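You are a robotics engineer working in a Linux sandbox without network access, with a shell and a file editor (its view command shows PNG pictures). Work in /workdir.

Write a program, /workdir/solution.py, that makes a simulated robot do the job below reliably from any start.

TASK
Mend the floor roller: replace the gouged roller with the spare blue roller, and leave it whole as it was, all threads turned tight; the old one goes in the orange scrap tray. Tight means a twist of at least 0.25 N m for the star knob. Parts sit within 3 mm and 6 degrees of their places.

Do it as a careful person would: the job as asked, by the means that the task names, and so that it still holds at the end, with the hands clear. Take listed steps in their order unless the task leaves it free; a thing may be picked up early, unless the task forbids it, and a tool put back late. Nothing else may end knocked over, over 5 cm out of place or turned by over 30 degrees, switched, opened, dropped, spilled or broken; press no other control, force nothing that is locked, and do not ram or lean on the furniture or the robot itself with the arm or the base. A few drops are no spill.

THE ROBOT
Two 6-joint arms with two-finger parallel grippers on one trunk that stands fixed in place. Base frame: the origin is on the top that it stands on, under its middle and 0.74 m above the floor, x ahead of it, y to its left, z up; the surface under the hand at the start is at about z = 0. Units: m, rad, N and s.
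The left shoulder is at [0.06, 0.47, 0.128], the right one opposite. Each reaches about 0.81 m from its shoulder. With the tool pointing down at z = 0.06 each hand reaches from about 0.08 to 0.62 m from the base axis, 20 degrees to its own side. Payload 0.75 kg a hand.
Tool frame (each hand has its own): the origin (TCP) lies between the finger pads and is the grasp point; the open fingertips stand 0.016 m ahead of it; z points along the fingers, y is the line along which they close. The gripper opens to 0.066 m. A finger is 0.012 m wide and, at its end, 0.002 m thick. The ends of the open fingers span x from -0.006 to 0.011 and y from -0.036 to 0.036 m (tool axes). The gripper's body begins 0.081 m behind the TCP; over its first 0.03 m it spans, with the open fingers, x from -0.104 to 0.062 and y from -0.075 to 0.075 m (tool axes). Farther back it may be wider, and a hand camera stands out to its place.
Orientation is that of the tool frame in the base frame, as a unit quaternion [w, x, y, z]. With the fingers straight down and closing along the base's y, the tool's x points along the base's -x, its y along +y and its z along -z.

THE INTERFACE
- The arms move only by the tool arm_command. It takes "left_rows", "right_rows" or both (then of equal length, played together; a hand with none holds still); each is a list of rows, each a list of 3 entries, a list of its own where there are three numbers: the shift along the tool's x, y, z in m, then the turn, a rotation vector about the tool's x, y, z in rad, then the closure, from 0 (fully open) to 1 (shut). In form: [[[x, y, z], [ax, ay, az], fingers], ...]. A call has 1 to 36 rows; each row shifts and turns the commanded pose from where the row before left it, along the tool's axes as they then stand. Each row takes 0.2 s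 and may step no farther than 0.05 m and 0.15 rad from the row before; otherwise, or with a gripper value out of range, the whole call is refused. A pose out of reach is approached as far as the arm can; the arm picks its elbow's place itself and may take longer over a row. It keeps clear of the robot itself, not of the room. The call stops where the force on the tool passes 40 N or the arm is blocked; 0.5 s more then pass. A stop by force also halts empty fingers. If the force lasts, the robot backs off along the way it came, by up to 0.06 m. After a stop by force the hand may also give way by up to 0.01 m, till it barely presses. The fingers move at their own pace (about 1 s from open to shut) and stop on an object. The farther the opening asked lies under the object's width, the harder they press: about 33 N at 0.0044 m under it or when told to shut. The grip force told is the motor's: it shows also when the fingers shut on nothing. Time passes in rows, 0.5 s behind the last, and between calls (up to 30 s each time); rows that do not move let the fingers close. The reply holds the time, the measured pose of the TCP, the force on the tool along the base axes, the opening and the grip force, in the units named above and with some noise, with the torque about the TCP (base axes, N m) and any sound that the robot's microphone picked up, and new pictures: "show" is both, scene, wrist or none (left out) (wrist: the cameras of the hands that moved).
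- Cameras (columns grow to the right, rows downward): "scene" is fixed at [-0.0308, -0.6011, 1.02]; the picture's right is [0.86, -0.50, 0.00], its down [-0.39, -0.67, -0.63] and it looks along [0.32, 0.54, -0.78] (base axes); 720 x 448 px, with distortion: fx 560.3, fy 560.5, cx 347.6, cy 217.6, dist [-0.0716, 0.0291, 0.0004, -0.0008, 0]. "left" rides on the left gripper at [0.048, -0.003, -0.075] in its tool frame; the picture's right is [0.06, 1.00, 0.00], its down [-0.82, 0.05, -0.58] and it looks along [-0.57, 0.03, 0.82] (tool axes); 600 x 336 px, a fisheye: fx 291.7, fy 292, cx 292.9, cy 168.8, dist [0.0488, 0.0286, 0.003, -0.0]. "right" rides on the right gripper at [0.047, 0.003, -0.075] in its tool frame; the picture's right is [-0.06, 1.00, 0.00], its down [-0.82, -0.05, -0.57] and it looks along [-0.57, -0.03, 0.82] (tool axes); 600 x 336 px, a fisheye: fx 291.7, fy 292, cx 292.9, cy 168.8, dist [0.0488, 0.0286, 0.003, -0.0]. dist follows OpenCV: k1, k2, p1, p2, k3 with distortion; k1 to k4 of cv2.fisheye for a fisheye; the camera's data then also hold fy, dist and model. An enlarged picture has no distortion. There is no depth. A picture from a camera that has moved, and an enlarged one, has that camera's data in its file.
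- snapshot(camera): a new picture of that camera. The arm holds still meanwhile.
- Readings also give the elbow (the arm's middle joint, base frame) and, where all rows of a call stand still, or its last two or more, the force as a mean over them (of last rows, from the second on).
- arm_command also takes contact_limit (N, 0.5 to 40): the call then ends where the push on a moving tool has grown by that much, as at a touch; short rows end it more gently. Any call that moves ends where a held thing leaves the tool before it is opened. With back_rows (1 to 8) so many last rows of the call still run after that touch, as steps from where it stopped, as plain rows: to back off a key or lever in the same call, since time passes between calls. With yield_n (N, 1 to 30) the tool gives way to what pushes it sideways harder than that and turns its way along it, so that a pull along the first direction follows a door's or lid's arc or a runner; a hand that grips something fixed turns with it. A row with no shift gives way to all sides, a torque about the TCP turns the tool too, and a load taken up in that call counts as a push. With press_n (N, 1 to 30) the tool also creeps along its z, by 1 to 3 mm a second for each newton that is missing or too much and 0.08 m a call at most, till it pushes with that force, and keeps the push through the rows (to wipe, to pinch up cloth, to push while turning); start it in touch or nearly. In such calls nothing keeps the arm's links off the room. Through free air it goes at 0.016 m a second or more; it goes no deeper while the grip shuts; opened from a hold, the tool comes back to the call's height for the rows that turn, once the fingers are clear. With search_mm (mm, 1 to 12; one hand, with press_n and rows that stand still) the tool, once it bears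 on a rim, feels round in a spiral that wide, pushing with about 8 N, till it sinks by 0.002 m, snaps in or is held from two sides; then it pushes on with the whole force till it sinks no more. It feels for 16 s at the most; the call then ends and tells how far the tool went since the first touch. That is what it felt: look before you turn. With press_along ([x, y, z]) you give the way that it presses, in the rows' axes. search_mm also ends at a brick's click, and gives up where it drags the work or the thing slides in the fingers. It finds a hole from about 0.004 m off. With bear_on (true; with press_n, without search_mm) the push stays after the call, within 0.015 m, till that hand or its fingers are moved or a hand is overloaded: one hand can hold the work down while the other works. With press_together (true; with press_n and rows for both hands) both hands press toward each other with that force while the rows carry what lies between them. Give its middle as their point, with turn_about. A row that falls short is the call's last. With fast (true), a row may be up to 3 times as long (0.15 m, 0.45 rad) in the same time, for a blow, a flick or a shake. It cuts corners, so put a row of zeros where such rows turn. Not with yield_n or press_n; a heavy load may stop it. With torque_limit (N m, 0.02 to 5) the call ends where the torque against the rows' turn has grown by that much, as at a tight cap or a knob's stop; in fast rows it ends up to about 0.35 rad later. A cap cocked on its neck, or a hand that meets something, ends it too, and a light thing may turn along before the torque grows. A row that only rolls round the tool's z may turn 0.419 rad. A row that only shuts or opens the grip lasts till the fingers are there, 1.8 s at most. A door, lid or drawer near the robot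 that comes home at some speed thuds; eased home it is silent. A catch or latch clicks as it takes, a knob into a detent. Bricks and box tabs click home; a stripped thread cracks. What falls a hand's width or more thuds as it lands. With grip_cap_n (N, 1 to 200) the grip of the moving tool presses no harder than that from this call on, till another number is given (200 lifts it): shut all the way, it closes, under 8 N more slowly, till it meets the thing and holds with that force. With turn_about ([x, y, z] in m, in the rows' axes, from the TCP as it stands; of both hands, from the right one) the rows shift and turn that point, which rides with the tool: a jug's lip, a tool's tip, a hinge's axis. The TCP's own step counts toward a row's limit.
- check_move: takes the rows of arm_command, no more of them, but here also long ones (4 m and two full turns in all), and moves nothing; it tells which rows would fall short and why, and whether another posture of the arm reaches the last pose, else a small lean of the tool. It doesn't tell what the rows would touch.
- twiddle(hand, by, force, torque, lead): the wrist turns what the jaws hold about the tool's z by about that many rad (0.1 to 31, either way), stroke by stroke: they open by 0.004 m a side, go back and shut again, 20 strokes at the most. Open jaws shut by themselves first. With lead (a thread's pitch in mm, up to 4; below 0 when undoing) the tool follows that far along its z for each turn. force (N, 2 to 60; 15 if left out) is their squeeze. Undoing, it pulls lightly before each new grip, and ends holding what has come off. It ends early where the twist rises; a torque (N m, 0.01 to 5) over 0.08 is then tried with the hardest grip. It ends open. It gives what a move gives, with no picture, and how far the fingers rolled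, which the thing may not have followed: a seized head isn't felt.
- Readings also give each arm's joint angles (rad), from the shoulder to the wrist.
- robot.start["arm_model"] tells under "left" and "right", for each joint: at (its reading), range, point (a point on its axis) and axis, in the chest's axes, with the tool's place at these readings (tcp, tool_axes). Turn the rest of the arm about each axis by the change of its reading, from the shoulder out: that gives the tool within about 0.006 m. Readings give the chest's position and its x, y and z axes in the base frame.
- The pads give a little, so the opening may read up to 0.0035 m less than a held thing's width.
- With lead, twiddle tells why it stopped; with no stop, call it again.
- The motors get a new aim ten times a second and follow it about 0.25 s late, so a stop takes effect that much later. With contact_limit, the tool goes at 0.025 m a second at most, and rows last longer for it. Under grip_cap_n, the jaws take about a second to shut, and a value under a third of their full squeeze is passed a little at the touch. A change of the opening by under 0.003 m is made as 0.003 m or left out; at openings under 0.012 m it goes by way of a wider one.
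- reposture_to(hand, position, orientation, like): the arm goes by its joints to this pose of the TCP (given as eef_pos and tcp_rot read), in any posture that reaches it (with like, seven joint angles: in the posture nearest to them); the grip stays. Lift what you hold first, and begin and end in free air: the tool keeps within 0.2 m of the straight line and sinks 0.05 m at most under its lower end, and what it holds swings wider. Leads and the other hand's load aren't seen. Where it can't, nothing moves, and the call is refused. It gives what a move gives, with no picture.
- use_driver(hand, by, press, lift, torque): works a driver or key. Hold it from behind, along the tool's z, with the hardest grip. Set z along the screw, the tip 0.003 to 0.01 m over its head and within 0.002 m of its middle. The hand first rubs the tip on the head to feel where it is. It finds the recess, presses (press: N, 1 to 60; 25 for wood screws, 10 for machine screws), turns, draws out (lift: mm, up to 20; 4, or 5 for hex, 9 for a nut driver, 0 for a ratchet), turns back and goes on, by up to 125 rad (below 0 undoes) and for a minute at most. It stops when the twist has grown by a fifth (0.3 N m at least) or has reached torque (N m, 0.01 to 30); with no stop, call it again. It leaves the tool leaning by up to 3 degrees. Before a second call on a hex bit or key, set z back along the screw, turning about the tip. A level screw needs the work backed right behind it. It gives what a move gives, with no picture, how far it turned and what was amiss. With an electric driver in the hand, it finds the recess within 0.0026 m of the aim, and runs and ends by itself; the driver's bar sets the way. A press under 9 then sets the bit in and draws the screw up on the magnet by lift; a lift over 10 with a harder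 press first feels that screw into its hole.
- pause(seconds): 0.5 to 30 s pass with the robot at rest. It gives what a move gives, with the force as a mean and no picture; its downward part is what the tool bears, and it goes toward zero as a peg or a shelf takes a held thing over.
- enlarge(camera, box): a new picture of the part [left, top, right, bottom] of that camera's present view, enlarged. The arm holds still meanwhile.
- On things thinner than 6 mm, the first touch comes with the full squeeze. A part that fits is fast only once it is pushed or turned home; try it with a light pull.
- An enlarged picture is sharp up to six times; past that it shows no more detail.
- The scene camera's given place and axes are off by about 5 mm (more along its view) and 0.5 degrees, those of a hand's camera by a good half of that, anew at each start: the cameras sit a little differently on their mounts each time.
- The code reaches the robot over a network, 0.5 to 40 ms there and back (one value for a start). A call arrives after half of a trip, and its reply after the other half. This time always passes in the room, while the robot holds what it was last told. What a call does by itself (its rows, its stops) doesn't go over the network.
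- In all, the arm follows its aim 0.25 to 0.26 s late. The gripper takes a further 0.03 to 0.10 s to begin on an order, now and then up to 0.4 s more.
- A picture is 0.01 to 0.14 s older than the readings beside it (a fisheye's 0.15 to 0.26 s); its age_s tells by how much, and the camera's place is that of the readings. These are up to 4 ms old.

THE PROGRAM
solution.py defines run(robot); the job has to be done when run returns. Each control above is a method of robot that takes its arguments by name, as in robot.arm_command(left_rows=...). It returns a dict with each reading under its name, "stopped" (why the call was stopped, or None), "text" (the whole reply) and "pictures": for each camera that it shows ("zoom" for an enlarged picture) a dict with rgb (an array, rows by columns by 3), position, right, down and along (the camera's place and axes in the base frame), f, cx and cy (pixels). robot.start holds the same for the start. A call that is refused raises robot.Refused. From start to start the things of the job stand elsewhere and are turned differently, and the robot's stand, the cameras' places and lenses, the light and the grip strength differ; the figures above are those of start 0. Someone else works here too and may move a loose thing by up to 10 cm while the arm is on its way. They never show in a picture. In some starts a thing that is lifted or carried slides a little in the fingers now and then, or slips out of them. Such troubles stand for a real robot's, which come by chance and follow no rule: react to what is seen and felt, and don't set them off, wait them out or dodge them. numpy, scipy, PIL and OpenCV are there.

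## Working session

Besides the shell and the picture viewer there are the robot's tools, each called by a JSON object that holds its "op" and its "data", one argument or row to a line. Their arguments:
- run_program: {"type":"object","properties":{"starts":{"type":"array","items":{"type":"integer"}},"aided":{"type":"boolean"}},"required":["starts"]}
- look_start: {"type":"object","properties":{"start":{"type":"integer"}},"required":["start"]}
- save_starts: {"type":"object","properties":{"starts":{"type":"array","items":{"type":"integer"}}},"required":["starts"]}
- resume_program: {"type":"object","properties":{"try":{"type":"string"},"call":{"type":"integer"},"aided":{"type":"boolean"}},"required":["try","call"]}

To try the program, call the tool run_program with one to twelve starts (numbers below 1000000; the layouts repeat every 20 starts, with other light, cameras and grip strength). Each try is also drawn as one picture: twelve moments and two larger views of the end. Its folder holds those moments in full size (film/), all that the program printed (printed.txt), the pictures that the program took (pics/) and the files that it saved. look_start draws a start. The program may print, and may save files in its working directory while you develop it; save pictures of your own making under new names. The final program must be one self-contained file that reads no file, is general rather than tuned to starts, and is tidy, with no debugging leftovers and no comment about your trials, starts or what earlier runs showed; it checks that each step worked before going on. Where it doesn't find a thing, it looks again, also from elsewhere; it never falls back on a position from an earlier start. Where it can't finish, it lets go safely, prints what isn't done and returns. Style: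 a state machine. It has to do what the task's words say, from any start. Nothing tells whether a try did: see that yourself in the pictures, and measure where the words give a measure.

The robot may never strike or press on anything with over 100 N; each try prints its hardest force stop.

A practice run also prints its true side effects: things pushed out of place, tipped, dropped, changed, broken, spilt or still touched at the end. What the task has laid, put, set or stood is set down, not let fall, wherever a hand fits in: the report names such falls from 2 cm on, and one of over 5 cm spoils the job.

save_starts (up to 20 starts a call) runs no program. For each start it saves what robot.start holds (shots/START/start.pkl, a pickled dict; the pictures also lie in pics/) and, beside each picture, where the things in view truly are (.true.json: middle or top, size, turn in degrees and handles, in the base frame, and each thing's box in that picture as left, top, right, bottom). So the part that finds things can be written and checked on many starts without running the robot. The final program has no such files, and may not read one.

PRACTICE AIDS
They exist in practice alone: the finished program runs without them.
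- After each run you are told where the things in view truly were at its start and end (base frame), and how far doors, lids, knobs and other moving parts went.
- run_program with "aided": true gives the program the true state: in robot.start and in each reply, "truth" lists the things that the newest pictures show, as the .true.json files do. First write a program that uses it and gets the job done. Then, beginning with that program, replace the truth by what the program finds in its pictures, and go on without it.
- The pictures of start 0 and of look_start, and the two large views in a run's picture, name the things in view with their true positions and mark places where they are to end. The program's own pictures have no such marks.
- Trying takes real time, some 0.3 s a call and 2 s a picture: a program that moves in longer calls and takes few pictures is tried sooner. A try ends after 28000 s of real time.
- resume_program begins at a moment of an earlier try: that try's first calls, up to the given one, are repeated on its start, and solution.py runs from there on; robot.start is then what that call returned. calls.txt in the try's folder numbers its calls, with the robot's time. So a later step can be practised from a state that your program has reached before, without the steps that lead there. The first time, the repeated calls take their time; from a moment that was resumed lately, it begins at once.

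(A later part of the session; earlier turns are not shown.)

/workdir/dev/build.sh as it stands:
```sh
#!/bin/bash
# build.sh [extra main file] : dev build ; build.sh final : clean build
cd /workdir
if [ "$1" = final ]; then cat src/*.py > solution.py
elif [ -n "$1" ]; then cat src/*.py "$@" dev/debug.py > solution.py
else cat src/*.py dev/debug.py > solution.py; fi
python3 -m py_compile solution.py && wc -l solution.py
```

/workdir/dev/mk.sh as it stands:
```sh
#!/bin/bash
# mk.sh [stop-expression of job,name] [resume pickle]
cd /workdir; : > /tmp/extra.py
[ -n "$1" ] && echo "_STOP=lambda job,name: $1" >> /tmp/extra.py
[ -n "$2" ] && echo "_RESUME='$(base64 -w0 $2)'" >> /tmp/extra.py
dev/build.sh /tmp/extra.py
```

```bash
cd /workdir && cat src/j_job.py
```

```text
# ---------------------------------------------------------------- the job

SWING = 60 * DEG              # of the hand to either side, as it turns the knob
RISE = 1.25 * MM / 3          # of the knob in one such stroke
CLEAR = STUD_TOP + 0.012      # a part's underside when it is clear of the axle
SNUG, TIGHT = 0.3, 0.55       # twists (N m, with the joints' friction) at which the knob is seated, and is left
GOALS = {'table': 'aside', 'tray': 'in the scrap tray', 'axle': 'on the axle'}
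TRIES = 6                     # setbacks allowed for each move of a part
STEPS = 250                   # states allowed in all; the job itself takes about 95

# Places of the tool, with heading and tilt, for the left arm; the right arm's are their mirror images.
REST = (0.3, 0.47, 0.36, 180, -10)
LOOKOUTS = [(0.22, 0.32, 0.37, -15, 45), (0.17, 0.17, 0.37, -10, 45)]
MORE_LOOKOUTS = [(0.33, 0.2, 0.37, -25, 45), (0.12, 0.24, 0.37, -20, 30)]


def station(arm, x, y, z, heading, tilt):
    side = arm.chain.side
    return pose((x, side * y, z), tool_axes(side * heading * DEG, tilt * DEG))


class Job:
    """A state machine: each state is a method that does one step, checks it, and gives the next state."""

    def __init__(self, robot):
        self.robot = robot
        self.site = site = Workplace(robot)
        self.moves = [(site.knob, 'table'), (site.plate, 'table'), (site.roller, 'table'), (site.spacer, 'table'),
                      (site.gouged, 'tray'), (site.spare, 'axle'), (site.spacer, 'axle'), (site.roller, 'axle'),
                      (site.plate, 'axle'), (site.knob, 'axle')]
        self.arm = site.arms[1]
        self.grip = self.target = None    # the tool's pose in the part's frame, and the frame that the part is to get
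        self.failed = []                  # tool poses at which taking the part has not worked
        self.surveyed = self.relay = self.given_up = False
        self.setbacks, self.steps = 0, STEPS

    @property
    def part(self):
        return self.moves[0][0]

    @property
    def goal(self):
        return self.moves[0][1]

    def run(self, state):
        while state:
            self.steps -= 1
            if self.steps < 0 or self.setbacks > TRIES:
                state = self.give_up
            try:
                state = state()
            except (Setback, self.robot.Refused) as trouble:
                print('Setback in %s: %s' % (state.__name__, trouble))
                self.setbacks += 1
                state = self.recover if self.moves else self.give_up

    # ------------------------------------------------------------ getting about

    def travel(self, target, rest=2):
        """A part is carried as low as may be, since it can slip; the empty hand also shuns what may overhang."""
        arm, balls, shunned = self.arm, hand_balls(self.arm.opening), None
        if arm.load:
            balls = np.vstack([balls, load_balls(arm.load.kind, arm.hold)])
        elif np.linalg.norm(target[:2, 3] - arm.tool[:2, 3]) > 0.04:
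            shunned = self.site.obstacles(overhangs=True)
        arm.get_in_step()
        arm.follow(route(arm, target, balls, self.site.obstacles(), shunned), rest)

    def retire(self):
        self.travel(station(self.arm, *REST), 0)

    def use(self, arm):
        """One arm works at a time; the other waits over its own base."""
        if arm is not self.arm:
            self.retire()
            self.arm = arm

    def look_round(self, lookouts):
        views = []
        for lookout in lookouts:
            self.travel(station(self.arm, *lookout))
            views.append(self.site.overview(self.arm))
        return views

    def look_down_on(self, place, height, slant=False):
        """Brings the hand's camera over a place, or at a slant to it, and tells whether that is in reach."""
        arm, obstacles, best = self.arm, self.site.obstacles(overhangs=True), (30.0, None)
        for heading, (back, tilt) in itertools.product(np.arange(0, 360, 20) * DEG, ((0.05, 40), (0.11, 50))):
            tool = placed(*place, 0, heading) @ pose((-back, 0, height), tool_axes(0, tilt * DEG))
            cost = strain(arm, [tool], hand_balls(OPEN), obstacles)
            if cost < best[0]:
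                cost += (30 * (0.11 - back) if slant else 5 * back) + 0.3 * np.linalg.norm(arm.posture(tool) - arm.q)
                best = min(best, (cost, tool), key=FIRST)
        if best[1] is not None:
            self.travel(best[1])
        return best[1] is not None

    def held_height(self):
        return (inverse(self.site.jig) @ self.arm.tool @ self.arm.hold)[2, 3]

    def holding(self, kind):
        return abs(self.arm.opening - kind.width + 0.001) < 0.004 and self.arm.squeeze > 10

    # ------------------------------------------------------------ states: finding things

    def begin(self):
        for arm in self.site.arms:
            arm.reposture(arm.posture(station(arm, *REST)))
        return self.survey

    def survey(self):
        """Looks over the table from both hands, and finds the jig, the tray and the spare."""
        site = self.site
        views = [site.overview()]
        for arm in site.arms if self.setbacks % 2 else site.arms[::-1]:
            self.use(arm)
            views += self.look_round(LOOKOUTS + MORE_LOOKOUTS * (self.setbacks > 0))
            if not site.sight_fingers(arm):
                raise Setback('the fingers do not show in the %s camera' % arm.name)
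            for place in [site.jig[:2, 3]] if site.jig_found else find_stacks(views):
                if not self.look_down_on(place, 0.34):
                    continue
                if not site.jig_found:
                    site.discover_jig(arm, place)
                if site.jig_found and site.sight_jig(arm) and site.sight_jig(arm):
                    break
            else:
                raise Setback('the floor roller does not show')
        site.tray = find_tray(views)
        if site.tray is None:
            raise Setback('the scrap tray does not show')
        spares = find_loose(views, ROLLERS, site.obstacles(foreign=False), MIDDLE & ~site.taken(0.015))
        if not spares:
            raise Setback('the spare roller does not show')
        site.spare.where, site.spare.frame = 'table', placed(*spares[0])
        site.chart(views)
        self.surveyed, self.setbacks = True, 0
        return self.plan

    def search(self):
        """Looks for a part that is not where it was: first round its last place, then all over the table."""
        site, part = self.site, self.part
        last = site.spot(part)[:2, 3]
        part.where, part.kind, part.frame = 'unknown', part.kinds[0], placed(*last)
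        views, untried = [], site.vacant()
        for arm, lookouts in ((self.arm, None), (self.arm, LOOKOUTS), (site.other(self.arm), LOOKOUTS)):
            self.use(arm)
            if lookouts:
                views += self.look_round(lookouts + MORE_LOOKOUTS)
            else:
                self.look_down_on(last, 0.32)
                views += [site.overview(arm), site.overview()]
            if self.goal == 'tray' and find_tray(views) is not None:
                site.tray = find_tray(views)
            site.chart(views)
            for place in find_loose(views, part.kind, site.obstacles(foreign=False), untried):
                if self.look_down_on(place, 0.18, True) or self.look_down_on(place, 0.3):
                    if site.sight_stray(arm, part, place):
                        return self.go_on
                    untried &= np.linalg.norm(GRID - place, axis=-1) > 0.025
        raise Setback('the %s does not show' % part.name)

    # ------------------------------------------------------------ states: planning

    def easiest(self, arm, kind, grip, where, frames, obstacles, near):
        """Of frames that the part may have, the one at which the arm handles it best: its cost, it, and the posture.
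        Postures close to `near` are liked, as they make the carrying short."""
        best = math.inf, None, None
        steps = [np.eye(4), placed(0, 0, kind.standoff)]
        if where == 'axle':
            swings = (-SWING, SWING) if kind is KNOBS else (0,)
            steps += [placed(0, 0, CLEAR - frames[0][2, 3], yaw) for yaw in swings]
            leeway = max(kind.leeway, min(abs(yaw_of(frame)) for frame in frames))
            frames = [frame for frame in frames if abs(yaw_of(frame)) <= leeway]
        for frame in frames:
            poses = [self.site.absolute(where, frame) @ step @ grip for step in steps]
            cost = strain(arm, poses, hand_balls(kind.opening), obstacles)
            if cost < best[0]:
                q = arm.posture(poses[0])
                cost += 0.03 * np.mean([arm.posture(tool)[5] ** 2 for tool in poses])
                cost += 0 if near is None else 0.06 * np.sum((q - near) ** 2)
                cost += 4 * sum(np.all(np.abs(difference(poses[0], tool)) < [0.02] * 3 + [0.3] * 3)
                                for tool in self.failed)
                best = min(best, (cost, frame, q), key=FIRST)
        return best

    def easiest_take(self, arm, kind, grip, near=None):
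        part = self.part
        obstacles = self.site.obstacles([part, part.where])
        frames = [part.frame @ turn for turn in kind.turns]
        as_it_was = self.easiest(arm, kind, grip, part.where, frames[:1], obstacles, near)
        if part is self.site.plate and as_it_was[0] < 20:
            return as_it_was
        return self.easiest(arm, kind, grip, part.where, frames, obstacles, near)

    def easiest_put(self, arm, kind, grip, near):
        site, part = self.site, self.part
        obstacles = site.obstacles([part, self.goal])
        if self.goal != 'table':
            middle = placed(0, 0, part.seat) if self.goal == 'axle' else shifted(site.tray, UP * TRAY_FLOOR)
            return self.easiest(arm, kind, grip, self.goal, [middle @ turn for turn in turns(36)], obstacles, near)
        margin = obstacles.away[..., 0] - kind.radius
        free = MIDDLE & (GRID[..., 0] > 0.03) & (margin > 0.03) & (mean_under(site.bare, stamp((0, 0, 0, 0.05))) > 0.97)
        free &= np.linalg.norm(GRID - arm.chain.shoulder[:2], axis=-1) > 0.25
        costs = np.linalg.norm(GRID - site.jig[:2, 3], axis=-1) / 0.25 + (np.maximum(0.08 - margin, 0) / 0.04) ** 2
        costs += np.maximum(0.05 - arm.chain.side * (GRID[..., 1] - site.jig[1, 3]), 0) / 0.1
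        if site.spare.where == 'table' and part is not site.spare:
            costs += (np.maximum(0.17 - np.linalg.norm(GRID - site.spare.frame[:2, 3], axis=-1), 0) / 0.06) ** 2
        best = math.inf, None, None
        for place in itertools.islice(peaks(-costs - 100 * ~free, -50, 0.025), 60):
            if costs[cell_of(place)] < best[0]:
                frames = [placed(*place) @ turn @ pose(-kind.middle * [1, 1, 0]) for turn in turns(12)]
                if self.relay:
                    frames = [frame for frame in frames if any(
                        self.easiest(site.other(arm), kind, grasp, 'table', [frame @ turn for turn in kind.turns],
                                     obstacles, None)[0] < 5 for grasp in kind.grasps)]
                cost, frame, q = self.easiest(arm, kind, grip, 'table', frames, obstacles, near)
                best = min(best, (cost + costs[cell_of(place)], frame, q), key=FIRST)
        return best

    def retarget(self):
        """Chooses anew how the part in the hand is put down, and gives the cost of that."""
        cost, self.target, _ = self.easiest_put(self.arm, self.part.kind, inverse(self.arm.hold), self.arm.q)
        return cost

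    def set_aside_first(self, relay=False):
        """Puts in a move of the part to the table; with `relay`, to where the other arm can take it."""
        self.moves.insert(0, (self.part, 'table'))
        self.relay = relay

    def easiest_move(self):
        """The arm, the way to take the part, its frame, the grip and the target; or None."""
        part, best = self.part, (math.inf, None)
        ways = [(kind, grip) for kind in part.kinds if kind.tipped == part.kind.tipped for grip in kind.grasps]
        for arm, (kind, grip) in itertools.product(self.site.arms, ways):
            take, _, near = self.easiest_take(arm, kind, grip)
            if take + kind.penalty < best[0]:
                then, righting = kind.righted
                put, target, near = self.easiest_put(arm, then, inverse(righting) @ grip, near)
                take, frame, _ = self.easiest_take(arm, kind, grip, near)
                cost = take + put + kind.penalty + 0.7 * (arm is not self.arm)
                best = min(best, (cost, (arm, kind, frame, grip, target)), key=FIRST)
        return best[1]

    def plan(self):
        """Chooses the arm for the next move, and how it takes the part and puts it down."""
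        part, self.relay = self.part, False
        if part.kind.tipped and self.goal == 'axle':
            self.set_aside_first()
        move = self.easiest_move()
        if move is None and self.goal != 'table':
            self.set_aside_first(relay=True)
            move = self.easiest_move()
            self.moves = self.moves[move is None:]
        if move is None:
            raise Setback('no arm can move the %s' % part.name)
        arm, part.kind, part.frame, self.grip, self.target = move
        if part.handler is not arm:
            part.doubt = max(part.doubt, 0.008)
        self.use(arm)
        return self.find

    # ------------------------------------------------------------ states: taking a part

    def find(self):
        """Looks at the part from just above, till it is where the hand expects it."""
        site, arm, part = self.site, self.arm, self.part
        arm.width = part.kind.opening
        for _ in range(3):
            self.travel(shifted(site.spot(part), UP * part.kind.standoff) @ self.grip)
            before = inverse(arm.tool) @ site.spot(part)
            if part.where == 'axle':
                if not site.sight_jig(arm):
                    raise Setback('the floor roller does not show')
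                if part is site.knob:
                    self.sight_knob()
            elif not site.sight_resting(arm, part):
                return self.search
            shift = np.linalg.norm(difference(before, inverse(arm.tool) @ site.spot(part))[:3])
            if shift < 0.005:
                return self.grasp
            if shift > 0.02:
                return self.plan
        raise Setback('the %s does not stay in one place' % part.name)

    def sight_knob(self):
        knob = self.site.knob
        found = self.site.sight_seated(self.arm, knob)
        if found is None:
            raise Setback('the knob does not show on its stud')
        knob.frame = placed(0, 0, found[2], yaw_of(knob.frame))

    def grasp(self):
        site, arm, part = self.site, self.arm, self.part
        tool = site.spot(part) @ self.grip
        self.failed.append(tool)
        arm.move(shifted(tool, UP * 0.008), 0.012)
< truncated lines 300-333 >
...name)
        return self.check_tray if self.goal == 'tray' else self.bring

    # ------------------------------------------------------------ states: putting a part

    def tool_for(self, height, shift=(0, 0, 0), yaw=0.0):
        """The tool's pose with the held part over its target, its underside at a height."""
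        frame = self.target @ placed(0, 0, height - self.target[2, 3], yaw)
        return shifted(self.site.absolute(self.goal, frame), shift) @ inverse(self.arm.hold)

    def bring(self):
        """Carries the part to just above its target, and looks at how it lies in the hand."""
        site, arm = self.site, self.arm
        if self.target is None:
            raise Setback('there is no place in reach for the %s' % self.part.name)
        peek = site.jig[:3, 0] * self.part.kind.peek
        self.travel(self.tool_for(CLEAR, peek) if self.goal == 'axle' else self.tool_for(0.045))
        if not site.sight_load(arm) and self.goal == 'axle' or not self.holding(self.part.kind):
            raise Setback('the %s does not show in the hand' % self.part.name)
        if self.goal != 'axle':
            return self.set_down
        site.sight_jig(arm)
        return self.thread_on

    def check_tray(self):
        """Holds the roller high over the tray, where it hides little, and looks whether the tray is in its place."""
        arm = self.arm
        way_up = [] if self.target is None else climb(arm, self.tool_for(0.045), 0.24)
        if way_up:
            self.travel(arm.chain.forward(way_up[-1] + arm.offsets))
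        return self.bring if way_up and self.site.tray_in_place(arm) else self.search_tray

    def search_tray(self):
        """Finds the tray where it has been moved to; if this arm cannot reach it, the roller is set aside first."""
        site = self.site
        views = self.look_round(LOOKOUTS + MORE_LOOKOUTS) + [site.overview()]
        tray = find_tray(views)
        if tray is None:
            raise Setback('the scrap tray does not show')
        site.tray = tray
        if self.retarget() > 20:
            self.set_aside_first(relay=True)
            self.retarget()
        return self.bring

    def set_down(self):
        """Lowers the part till the table or the tray bears it."""
        arm, floor = self.arm, self.target[2, 3]
        arm.move(self.tool_for(floor + 0.012), 0.012)
        unborne = arm.force[2]
        for height in floor - np.arange(0.002, 0.02, 0.003):
            arm.move(self.tool_for(height), 0.004, free=False)
            reached = (arm.tool @ arm.hold)[2, 3]
            if reached > floor + 0.011:
                raise Setback('something is in the way of the %s' % self.part.name)
            if reached > height + 0.0025 or arm.force[2] > unborne + 10:
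                return self.release
        raise Setback('the %s finds nothing to stand on' % self.part.name)

    def thread_on(self):
        """Lowers the part over the stud and down to its seat; the knob only as far as its thread."""
        arm, part = self.arm, self.part
        if part.kind.peek:
            arm.move(self.tool_for(CLEAR), 0.012)
        arm.settle(self.tool_for(CLEAR - 0.002), 2 * MM, arm.hold[:3, 3], 2)
        self.hover(STUD_TOP + 0.004)
        if part is self.site.knob:
            return self.start_thread
        for rim in part.kind.rims:
            if not self.pass_rim(rim):
                if rim == PIN_TOP:
                    return self.release    # it hangs on the stud, where it can be taken afresh
                raise Setback('the %s does not go over the axle' % part.name)
        arm.move(self.tool_for(part.seat + 0.003), 0.01, free=False)
        arm.move(self.tool_for(part.seat - 0.002), 0.003, free=False)
        if abs(self.held_height() - part.seat) > 0.003:
            raise Setback('the %s does not get down to its seat' % part.name)
        return self.release

    def hover(self, height, shift=(0, 0, 0), yaw=0.0):
        """Holds the part exactly over the axle, or a given bit off it."""
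        arm, tool, free = self.arm, self.tool_for(height, shift, yaw), height > STUD_TOP
        arm.move(tool, 0.004, free=free)
        arm.settle(tool, 0.8 * MM, arm.hold[:3, 3], free=free)

    def pass_rim(self, rim):
        """Lowers the part past an edge, and tells whether it went; where it catches, tries a little to each side."""
        for attempt, aside in enumerate(1.3 * MM * np.array([(0, 0), (0, 0), (0, 1), (0, -1), (1, 0), (-1, 0)])):
            offset = {'yaw': (aside[0] + aside[1]) / PIN_X} if rim == PIN_TOP else {'shift': (*aside, 0)}
            if attempt or self.held_height() > rim + 0.008:
                self.hover(rim + 0.003, **offset)
            self.arm.move(self.tool_for(rim - 0.007, **offset), 0.003, free=False)
            if self.held_height() < rim - 0.0043:
                return True
        return False

    def release(self):
        """Lets go of the part and draws the hand up."""
        arm, part = self.arm, self.part
        if arm.load:
            frame = arm.tool @ arm.hold
            part.frame = self.target if self.goal == 'axle' else placed(*frame[:3, 3], yaw_of(frame))
            part.where, part.doubt, part.handler, arm.load = self.goal, 0.002, arm, None
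        arm.follow([arm.q, part.kind.opening], free=False)
        arm.move(shifted(arm.tool, UP * part.kind.standoff), 0.012, rest=2)
        return self.check

    def check(self):
        """Looks whether the part is where it belongs."""
        site, arm, part = self.site, self.arm, self.part
        if self.goal == 'axle':
            found = site.sight_seated(arm, part) if site.sight_jig(arm) else None
            if found is None or np.linalg.norm(found - UP * part.seat) > 0.003:
                raise Setback('the %s does not show on its seat' % part.name)
        elif not site.sight_resting(arm, part) or self.goal == 'tray' and not site.stands_in_tray(arm, part):
            return self.search
        return self.go_on

    def go_on(self):
        """Ends a move whose part is at its goal; one that has fallen over on the table is stood up first."""
        if self.part.where != self.goal or self.goal == 'table' and self.part.kind.tipped:
            return self.plan
        self.moves.pop(0)
        self.setbacks = 0
        return self.plan if self.moves else self.finish

    # ------------------------------------------------------------ states: the knob

    def arc(self, yaws, heights, step, hold=None):
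        """Tool poses that turn the knob between two yaws while its underside goes between two heights."""
        grasp = KNOB_GRASP if hold is None else inverse(hold)
        yaws = yaws[0], yaws[0] + wrap(yaws[1] - yaws[0])
        count = max(1, math.ceil(abs(yaws[1] - yaws[0]) / step))
        return [self.site.jig @ placed(0, 0, z, yaw) @ grasp
                for yaw, z in np.linspace((yaws[0], heights[0]), (yaws[1], heights[1]), count + 1)[1:]]

    def knob_pose(self, yaw, height):
        return self.site.jig @ placed(0, 0, height, yaw) @ KNOB_GRASP

    def hand_yaw(self):
        return yaw_of(inverse(self.site.jig) @ self.arm.tool @ inverse(KNOB_GRASP))

    def go_back(self, end, begin, height, rest=0):
        """Lets go of the knob and turns the hand back for another stroke."""
        poses = [self.knob_pose(end, height)] * 2 + [KNOBS.opening] + self.arc((end, begin), (height, height), 17 * DEG)
        self.arm.follow(self.arm.postures(poses), rest, free=False, fast=True)

    def comes_away(self, risen):
        """Tells whether the knob follows a pull that is too light to lift the frame out of its jig; it has already
        `risen` by that much more than its thread allows."""
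        arm, before = self.arm, self.arm.tool
        arm.move(shifted(before, UP * 0.007), 0.004, free=False)
        rise = arm.tool[2, 3] - before[2, 3]
        return rise > 0.002 or risen + rise > 0.005

    def unscrew(self):
        """Turns the knob stroke by stroke, pulling lightly, till it comes away."""
        arm, knob = self.arm, self.site.knob
        middle, gives = yaw_of(knob.frame), []
        begin, end = middle, middle + SWING
        for _ in range(30):
            height = min(knob.frame[2, 3] + RISE * (end - begin) / (2 * SWING), THREAD_TOP + 0.001)
            poses = self.arc((begin, end), (knob.frame[2, 3], height + 0.006), 17 * DEG)
            arm.follow(arm.postures([0.0] + poses), 1, free=False, fast=True)
            knob.frame = placed(0, 0, height, middle)
            if not self.holding(KNOBS):
                raise Setback('the fingers have lost the knob')
            gives.append(arm.tool[2, 3] - self.knob_pose(end, height)[2, 3])
            risen, loose_before = gives[-1] - np.median(gives), len(gives) == 1 and height > knob.seat + 0.003
            if (loose_before or risen > 0.002 or height > THREAD_TOP) and self.comes_away(risen):
                self.take_up(arm.tool @ inverse(KNOB_GRASP))
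                arm.follow(arm.postures(self.arc((end, middle), (CLEAR, CLEAR), 8 * DEG)))
                return self.lift
            begin = middle - SWING
            self.go_back(end, begin, height)
        raise Setback('the knob does not come off')

    def start_thread(self):
        """Presses the knob lightly on its stud and gives it its first stroke."""
        arm, knob = self.arm, self.site.knob
        middle = yaw_of(self.target)
        arm.move(self.tool_for(THREAD_TOP - 0.003), 0.003, free=False)
        poses = self.arc((middle, middle - SWING), (THREAD_TOP - 0.003,) * 2, 8 * DEG, arm.hold)
        arm.follow(arm.postures(poses), free=False)
        if self.held_height() > THREAD_TOP + 0.002:
            raise Setback('the knob does not go over its stud')
        knob.where, knob.frame, arm.load = 'axle', placed(0, 0, THREAD_TOP, middle), None
        self.go_back(middle - SWING, middle, THREAD_TOP, 2)
        self.sight_knob()
        return self.screw

    def screw(self):
        """Turns the knob down stroke by stroke; the last ones are slow and end where it is seated."""
        arm, knob = self.arm, self.site.knob
        middle = yaw_of(knob.frame)
        begin, end = middle, middle - SWING
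        for stroke in range(1, 40):
            height = knob.frame[2, 3]
            near = height < knob.seat + 0.002
            poses = self.arc((begin, end), (height, height - 0.002), (6 if near else 17) * DEG)
            if near:
                arm.grip(0.0)
                if arm.drive(arm.postures(poses), torque_limit=SNUG):
                    knob.frame = placed(0, 0, knob.seat, middle)
                    self.go_back(self.hand_yaw(), middle, knob.seat)
                    return self.tighten
            else:
                arm.follow(arm.postures([0.0] + poses), free=False, fast=True)
            if not self.holding(KNOBS):
                raise Setback('the fingers have lost the knob')
            knob.frame = placed(0, 0, max(height - RISE, knob.seat), middle)
            begin = middle + SWING
            self.go_back(end, begin, knob.frame[2, 3], 2 * (stroke % 3 == 0))
            if stroke % 3 == 0:
                self.sight_knob()
        raise Setback('the knob does not get down to the plate')

    def tighten(self):
        """Turns the knob on in small steps till it resists enough; it is tight once a fresh grip hardly turns it."""
        arm, knob = self.arm, self.site.knob
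        middle = yaw_of(knob.frame)
        for _ in range(8):
            arm.get_in_step()
            arm.settle(self.knob_pose(middle, knob.seat), tries=2)
            arm.grip(0.0)
            for tool in self.arc((middle, middle - SWING), (knob.seat, knob.seat), 2.5 * DEG):
                arm.follow(arm.postures([tool]), free=False)
                twist = min(arm.moment @ UP, -arm.moment @ arm.tool[:3, 2])
                if twist > TIGHT:
                    break
            if not self.holding(KNOBS):
                raise Setback('the fingers have lost the knob')
            end = self.hand_yaw()
            self.go_back(end, middle, knob.seat)
            if twist > TIGHT and wrap(middle - end) < 7 * DEG:
                return self.release
        raise Setback('the knob does not get tight')

    # ------------------------------------------------------------ states: setbacks and the end

    def recover(self):
        """After a setback: goes on with a part that is still in the hand, or else frees the hand and looks anew."""
        site, arm, part = self.site, self.arm, self.part
        if not self.surveyed:
            return self.survey
        if arm.load and self.holding(part.kind):
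            if self.goal != 'table' and self.setbacks % 3 == 0:
                self.set_aside_first()
            elif self.goal == 'table' and self.target is not None:
                site.bare &= ~footprint(part.kind.outline, self.target)
            self.retarget()
            return self.search_tray if self.goal == 'tray' and not self.over_axle() else self.lift
        if arm.load:
            part.where, part.frame, part.handler, arm.load = 'unknown', arm.tool @ arm.hold, None, None
        arm.follow([arm.q, part.kind.opening] + climb(arm, arm.tool, arm.tool[2, 3] + 0.04), free=False)
        if part.where in ('axle', 'unknown'):
            return self.search_axle
        return self.plan if self.setbacks % 2 else self.search

    def search_axle(self):
        """Looks whether the part is on the axle."""
        site, arm, part = self.site, self.arm, self.part
        self.look_down_on(site.jig[:2, 3], 0.35)
        if not site.sight_jig(arm, part):
            raise Setback('the floor roller does not show')
        if not site.sight_caught(arm, part):
            return self.search
        seated = self.goal == 'axle' and part.frame[2, 3] == part.seat and part is not site.knob
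        return self.check if seated else self.plan

    def give_up(self):
        """Tells what is not done, and sets down what is in the hand."""
        arm, first = self.arm, not self.given_up
        if first:
            undone = ['putting the %s %s' % (part.name, GOALS[goal]) for part, goal in self.moves]
            print('Not done: %s.' % '; '.join(undone))
            self.given_up, self.setbacks, self.steps = True, TRIES - 2, 15
        if arm.load and first:
            self.moves = [(arm.load, 'table')]
            if self.retarget() < math.inf:
                return self.lift
        with contextlib.suppress(Setback, self.robot.Refused):
            if arm.load:
                below = pose((*arm.tool[:2, 3], 0), arm.tool[:3, :3])
                arm.drive(climb(arm, below, arm.tool[2, 3])[::-1], contact_limit=20)
                arm.load = None
            arm.drive([arm.q, OPEN] + climb(arm, arm.tool, 0.3))
            self.retire()

    def finish(self):
        self.retire()
        if not self.given_up:
            print('The floor roller is mended.')


def run(robot):
    job = Job(robot)
    job.run(job.begin)
```

```bash
cd /workdir && rm -f s[0-9][0-9][0-9]_*.pkl && ls && ls runs/034_start12/*search*.pkl && cat src/h_room.py && dev/mk.sh "job.setbacks>4 or name=='set_down'" runs/034_start12/s098_search.pkl
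```

```text
__pycache__
dev
pics
runs
shots
solution.py
src
src_bak_017
src_bak_020
src_bak_021
src_bak_022
src_bak_025
src_bak_028
src_bak_030
start0
runs/034_start12/s092_search_axle.pkl
runs/034_start12/s098_search.pkl
runs/034_start12/s113_search_axle.pkl
runs/034_start12/s120_search.pkl
runs/034_start12/s135_search_axle.pkl
runs/034_start12/s142_search.pkl


# ---------------------------------------------------------------- keeping clear

def hand_balls(width):
    """Balls (x, y, z, radius) in the tool's axes that fill out the hand."""
    finger = [(0.004, 0.003, 0.008, 0.008), (0.001, 0.008, -0.012, 0.015), (0, 0.016, -0.04, 0.024),
              (0, 0.02, -0.065, 0.03)]
    balls = [(x, side * (width / 2 + y), z, radius) for x, y, z, radius in finger for side in (1, -1)]
    balls += [(0, y, -0.1, 0.03) for y in (-0.055, 0, 0.055)]
    return np.array(balls + [(0.048, 0, -0.082, 0.022), (-0.085, 0, -0.1, 0.028), (0, 0, -0.135, 0.045)])


def load_balls(kind, hold):
    """The same for a part held at `hold` in the tool's axes."""
    low, high, half, radius = kind.outline
    size = max(half, radius)
    points = [(x, 0, z) for x in (low + half, high - half) for z in (min(size, kind.height) / 2, kind.height / 2)]
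    return np.column_stack([carry(hold, points), np.full(len(points), size * 1.1)])


def arm_balls(arm, q, balls):
    """The hand's balls and those of the forearm in the base frame."""
    tool, points, _ = arm.chain.frames(q + arm.offsets)
    forearm = [np.append(points[3] + (points[2] - points[3]) * s, 0.042) for s in (0, 0.2, 0.4)]
    return np.vstack([np.column_stack([carry(tool, balls[:, :3]), balls[:, 3]]), forearm])


class Obstacles:
    """Distances to what stands on the table, from a map of heights."""

    LEVELS = np.arange(0.01, 0.4, 0.01)

    def __init__(self, heights):
        self.away = CELL * np.stack([cv2.distanceTransform((heights < z - 0.005).astype(np.uint8), cv2.DIST_L2, 5)
                                     for z in self.LEVELS], axis=-1)

    def gaps(self, balls):
        above = np.maximum(balls[..., 2:3] - self.LEVELS, 0)
        return np.hypot(self.away[cell_of(balls)], above).min(axis=-1) - balls[..., 3]


def strain(arm, poses, balls, obstacles):
    """How awkward it is for an arm to work through these tool poses; infinite where it cannot."""
    worst = 0.0
    for tool in poses:
        q = arm.posture(tool)
        room = -1 if q is None else arm.chain.room(q)
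        if room < 0.05 or (gaps := obstacles.gaps(arm_balls(arm, q, balls))).min() < -0.002:
            return math.inf
        crowding = np.linalg.norm(np.maximum(0.035 - gaps, 0), 6) / 0.017
        worst = max(worst, (max(0.35 - room, 0) / 0.2) ** 2 + crowding ** 3 + 0.1 * q[3] ** 2)
    return worst


def sweep(a, b, bow=np.zeros((2, 6))):
    """Postures from a to b, with all joints turning evenly but for a bow, given as the sizes of two sine waves."""
    count = max(1, math.ceil(np.max((np.abs(b - a) + [2, 4] @ np.abs(bow)) / [0.07, 0.07, 0.08, 0.12, 0.12, 0.12])))
    share = np.linspace(0, 1, count + 1)[:, None]
    return list(a + (b - a) * share + np.sin(share * [math.pi, 2 * math.pi]) @ bow)


def climb(arm, tool, height, pace=0.025):
    """Postures from a pose straight up to a height, as far as they are in reach."""
    out = []
    for step in [tool] + line(tool, shifted(tool, UP * max(height - tool[2, 3], 0)), pace):
        q = arm.posture(step)
        if q is None or arm.chain.room(q) < (0.08 if out else 0.02):
            break
        if not out or np.abs(q - out[-1]).max() > 1e-4:
            out.append(q)
    return out


def route(arm, target, balls, obstacles, shunned=None):
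    """Postures that lead straight up, over or round whatever is in the way, and straight down to the target.

    Where they can, they also keep clear of a second set of obstacles, the `shunned` ones."""
    def gaps_along(postures, things=obstacles):
        clouds = np.array([arm_balls(arm, q, balls) for q in postures])
        return np.minimum(things.gaps(clouds), clouds[..., 2] - clouds[..., 3])

    def crowding(postures):
        rooms = [arm.chain.room(q) for q in postures]
        if min(rooms) < min(0.08, rooms[0], rooms[-1]):
            return math.inf
        return sum(weight * np.linalg.norm(np.maximum(0.025 - gaps_along(postures, things).min(axis=0), 0))
                   for weight, things in ((1.0, obstacles), (0.4, shunned)) if things)

    best = math.inf, None, None
    for height in np.arange(0.0, 0.43, 0.03):
        up, down = climb(arm, arm.tool, height) or [arm.q], climb(arm, target, height)
        if not down:
            raise Setback('a pose is out of the %s arm\'s reach' % arm.name)
        cost = crowding(sweep(up[-1], down[-1]))
        if cost < best[0] - 0.002 or best[1] is None:
            best = cost, up, down
        if cost <= 0.002:
            break
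    (cost, up, down), bow, chance = best, np.zeros((2, 6)), np.random.default_rng(0)
    least = crowding([up[-1], down[-1]])
    for size in np.geomspace(0.4, 0.05, 300):
        if cost < least + 0.008:
            break
        trial = bow + chance.normal(size=(2, 6)) * (chance.random((2, 6)) < 0.4) * size * [[1], [0.4]]
        trial_cost = crowding(sweep(up[-1], down[-1], trial)) + 0.003 * np.linalg.norm(trial)
        if trial_cost < cost:
            cost, bow = trial_cost, trial
    across = sweep(up[-1], down[-1], bow)
    gaps = gaps_along(across)
    if np.any(gaps < np.minimum(gaps[[0, -1]].min(axis=0), 0) - 0.005):
        raise Setback('the %s arm has no clear way' % arm.name)
    return up[1:] + across[len(up) == 1:] + down[::-1] * (len(down) > 1)
2287 solution.py
```

{"op": "resume_program", "data": {
  "try": "034_start12",
  "call": 98,
  "aided": true
}}

```text
start 12: the program ran to its end; ended at 794 s after 259 calls; force stops 0; side effects: none; picture: runs/036_start12/film.png
truly, at the start (base frame, m): blue roller middle [0.25, 0.1, 0.049], turned -90.0 degrees; nylon spacer middle [0.25, 0.1, 0.082], turned -90.0 degrees; spare blue roller middle [0.129, -0.132, 0.029], turned -153.0 degrees; nylon spacer middle [0.25, 0.1, 0.148], turned -90.0 degrees; blue roller middle [0.25, 0.1, 0.181], turned -90.0 degrees; side plate bar middle [0.271, 0.1, 0.215], turned -90.0 degrees; star knob middle [0.25, 0.1, 0.233], turned -90.0 degrees; gouged roller middle [0.25, 0.1, 0.115], turned -90.0 degrees; scrap top [0.323, -0.071, 0.004], turned 81.0 degrees; hand roller frame middle [0.4, 0.1, 0.121], turned -90.0 degrees; orange scrap tray middle [0.323, -0.071, 0.015], turned 81.0 degrees
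truly, at the end (base frame, m): blue roller middle [0.25, 0.1, 0.049], turned -90.0 degrees; nylon spacer middle [0.25, 0.1, 0.082], turned -90.0 degrees; spare blue roller middle [0.129, -0.132, 0.029], turned -153.0 degrees; nylon spacer middle [0.25, 0.1, 0.148], turned -90.0 degrees; blue roller middle [0.25, 0.1, 0.181], turned -90.0 degrees; side plate bar middle [0.271, 0.099, 0.215], turned -90.0 degrees; star knob middle [0.405, 0.303, 0.017], turned 169.0 degrees; gouged roller middle [0.25, 0.1, 0.115], turned -90.0 degrees; scrap top [0.323, -0.071, 0.004], turned 81.0 degrees; hand roller frame middle [0.4, 0.1, 0.121], turned -90.0 degrees
dev stop at recover
real 509 s, calls 357
```

```bash
cd /workdir && cp -r src src_bak_037 && dev/build.sh final && cp solution.py dev/solution_final_037.py && grep -nE "open\(|pickle|truth|imwrite|_STOP|_RESUME" solution.py; echo checked
```

```text
2096 solution.py
checked
```

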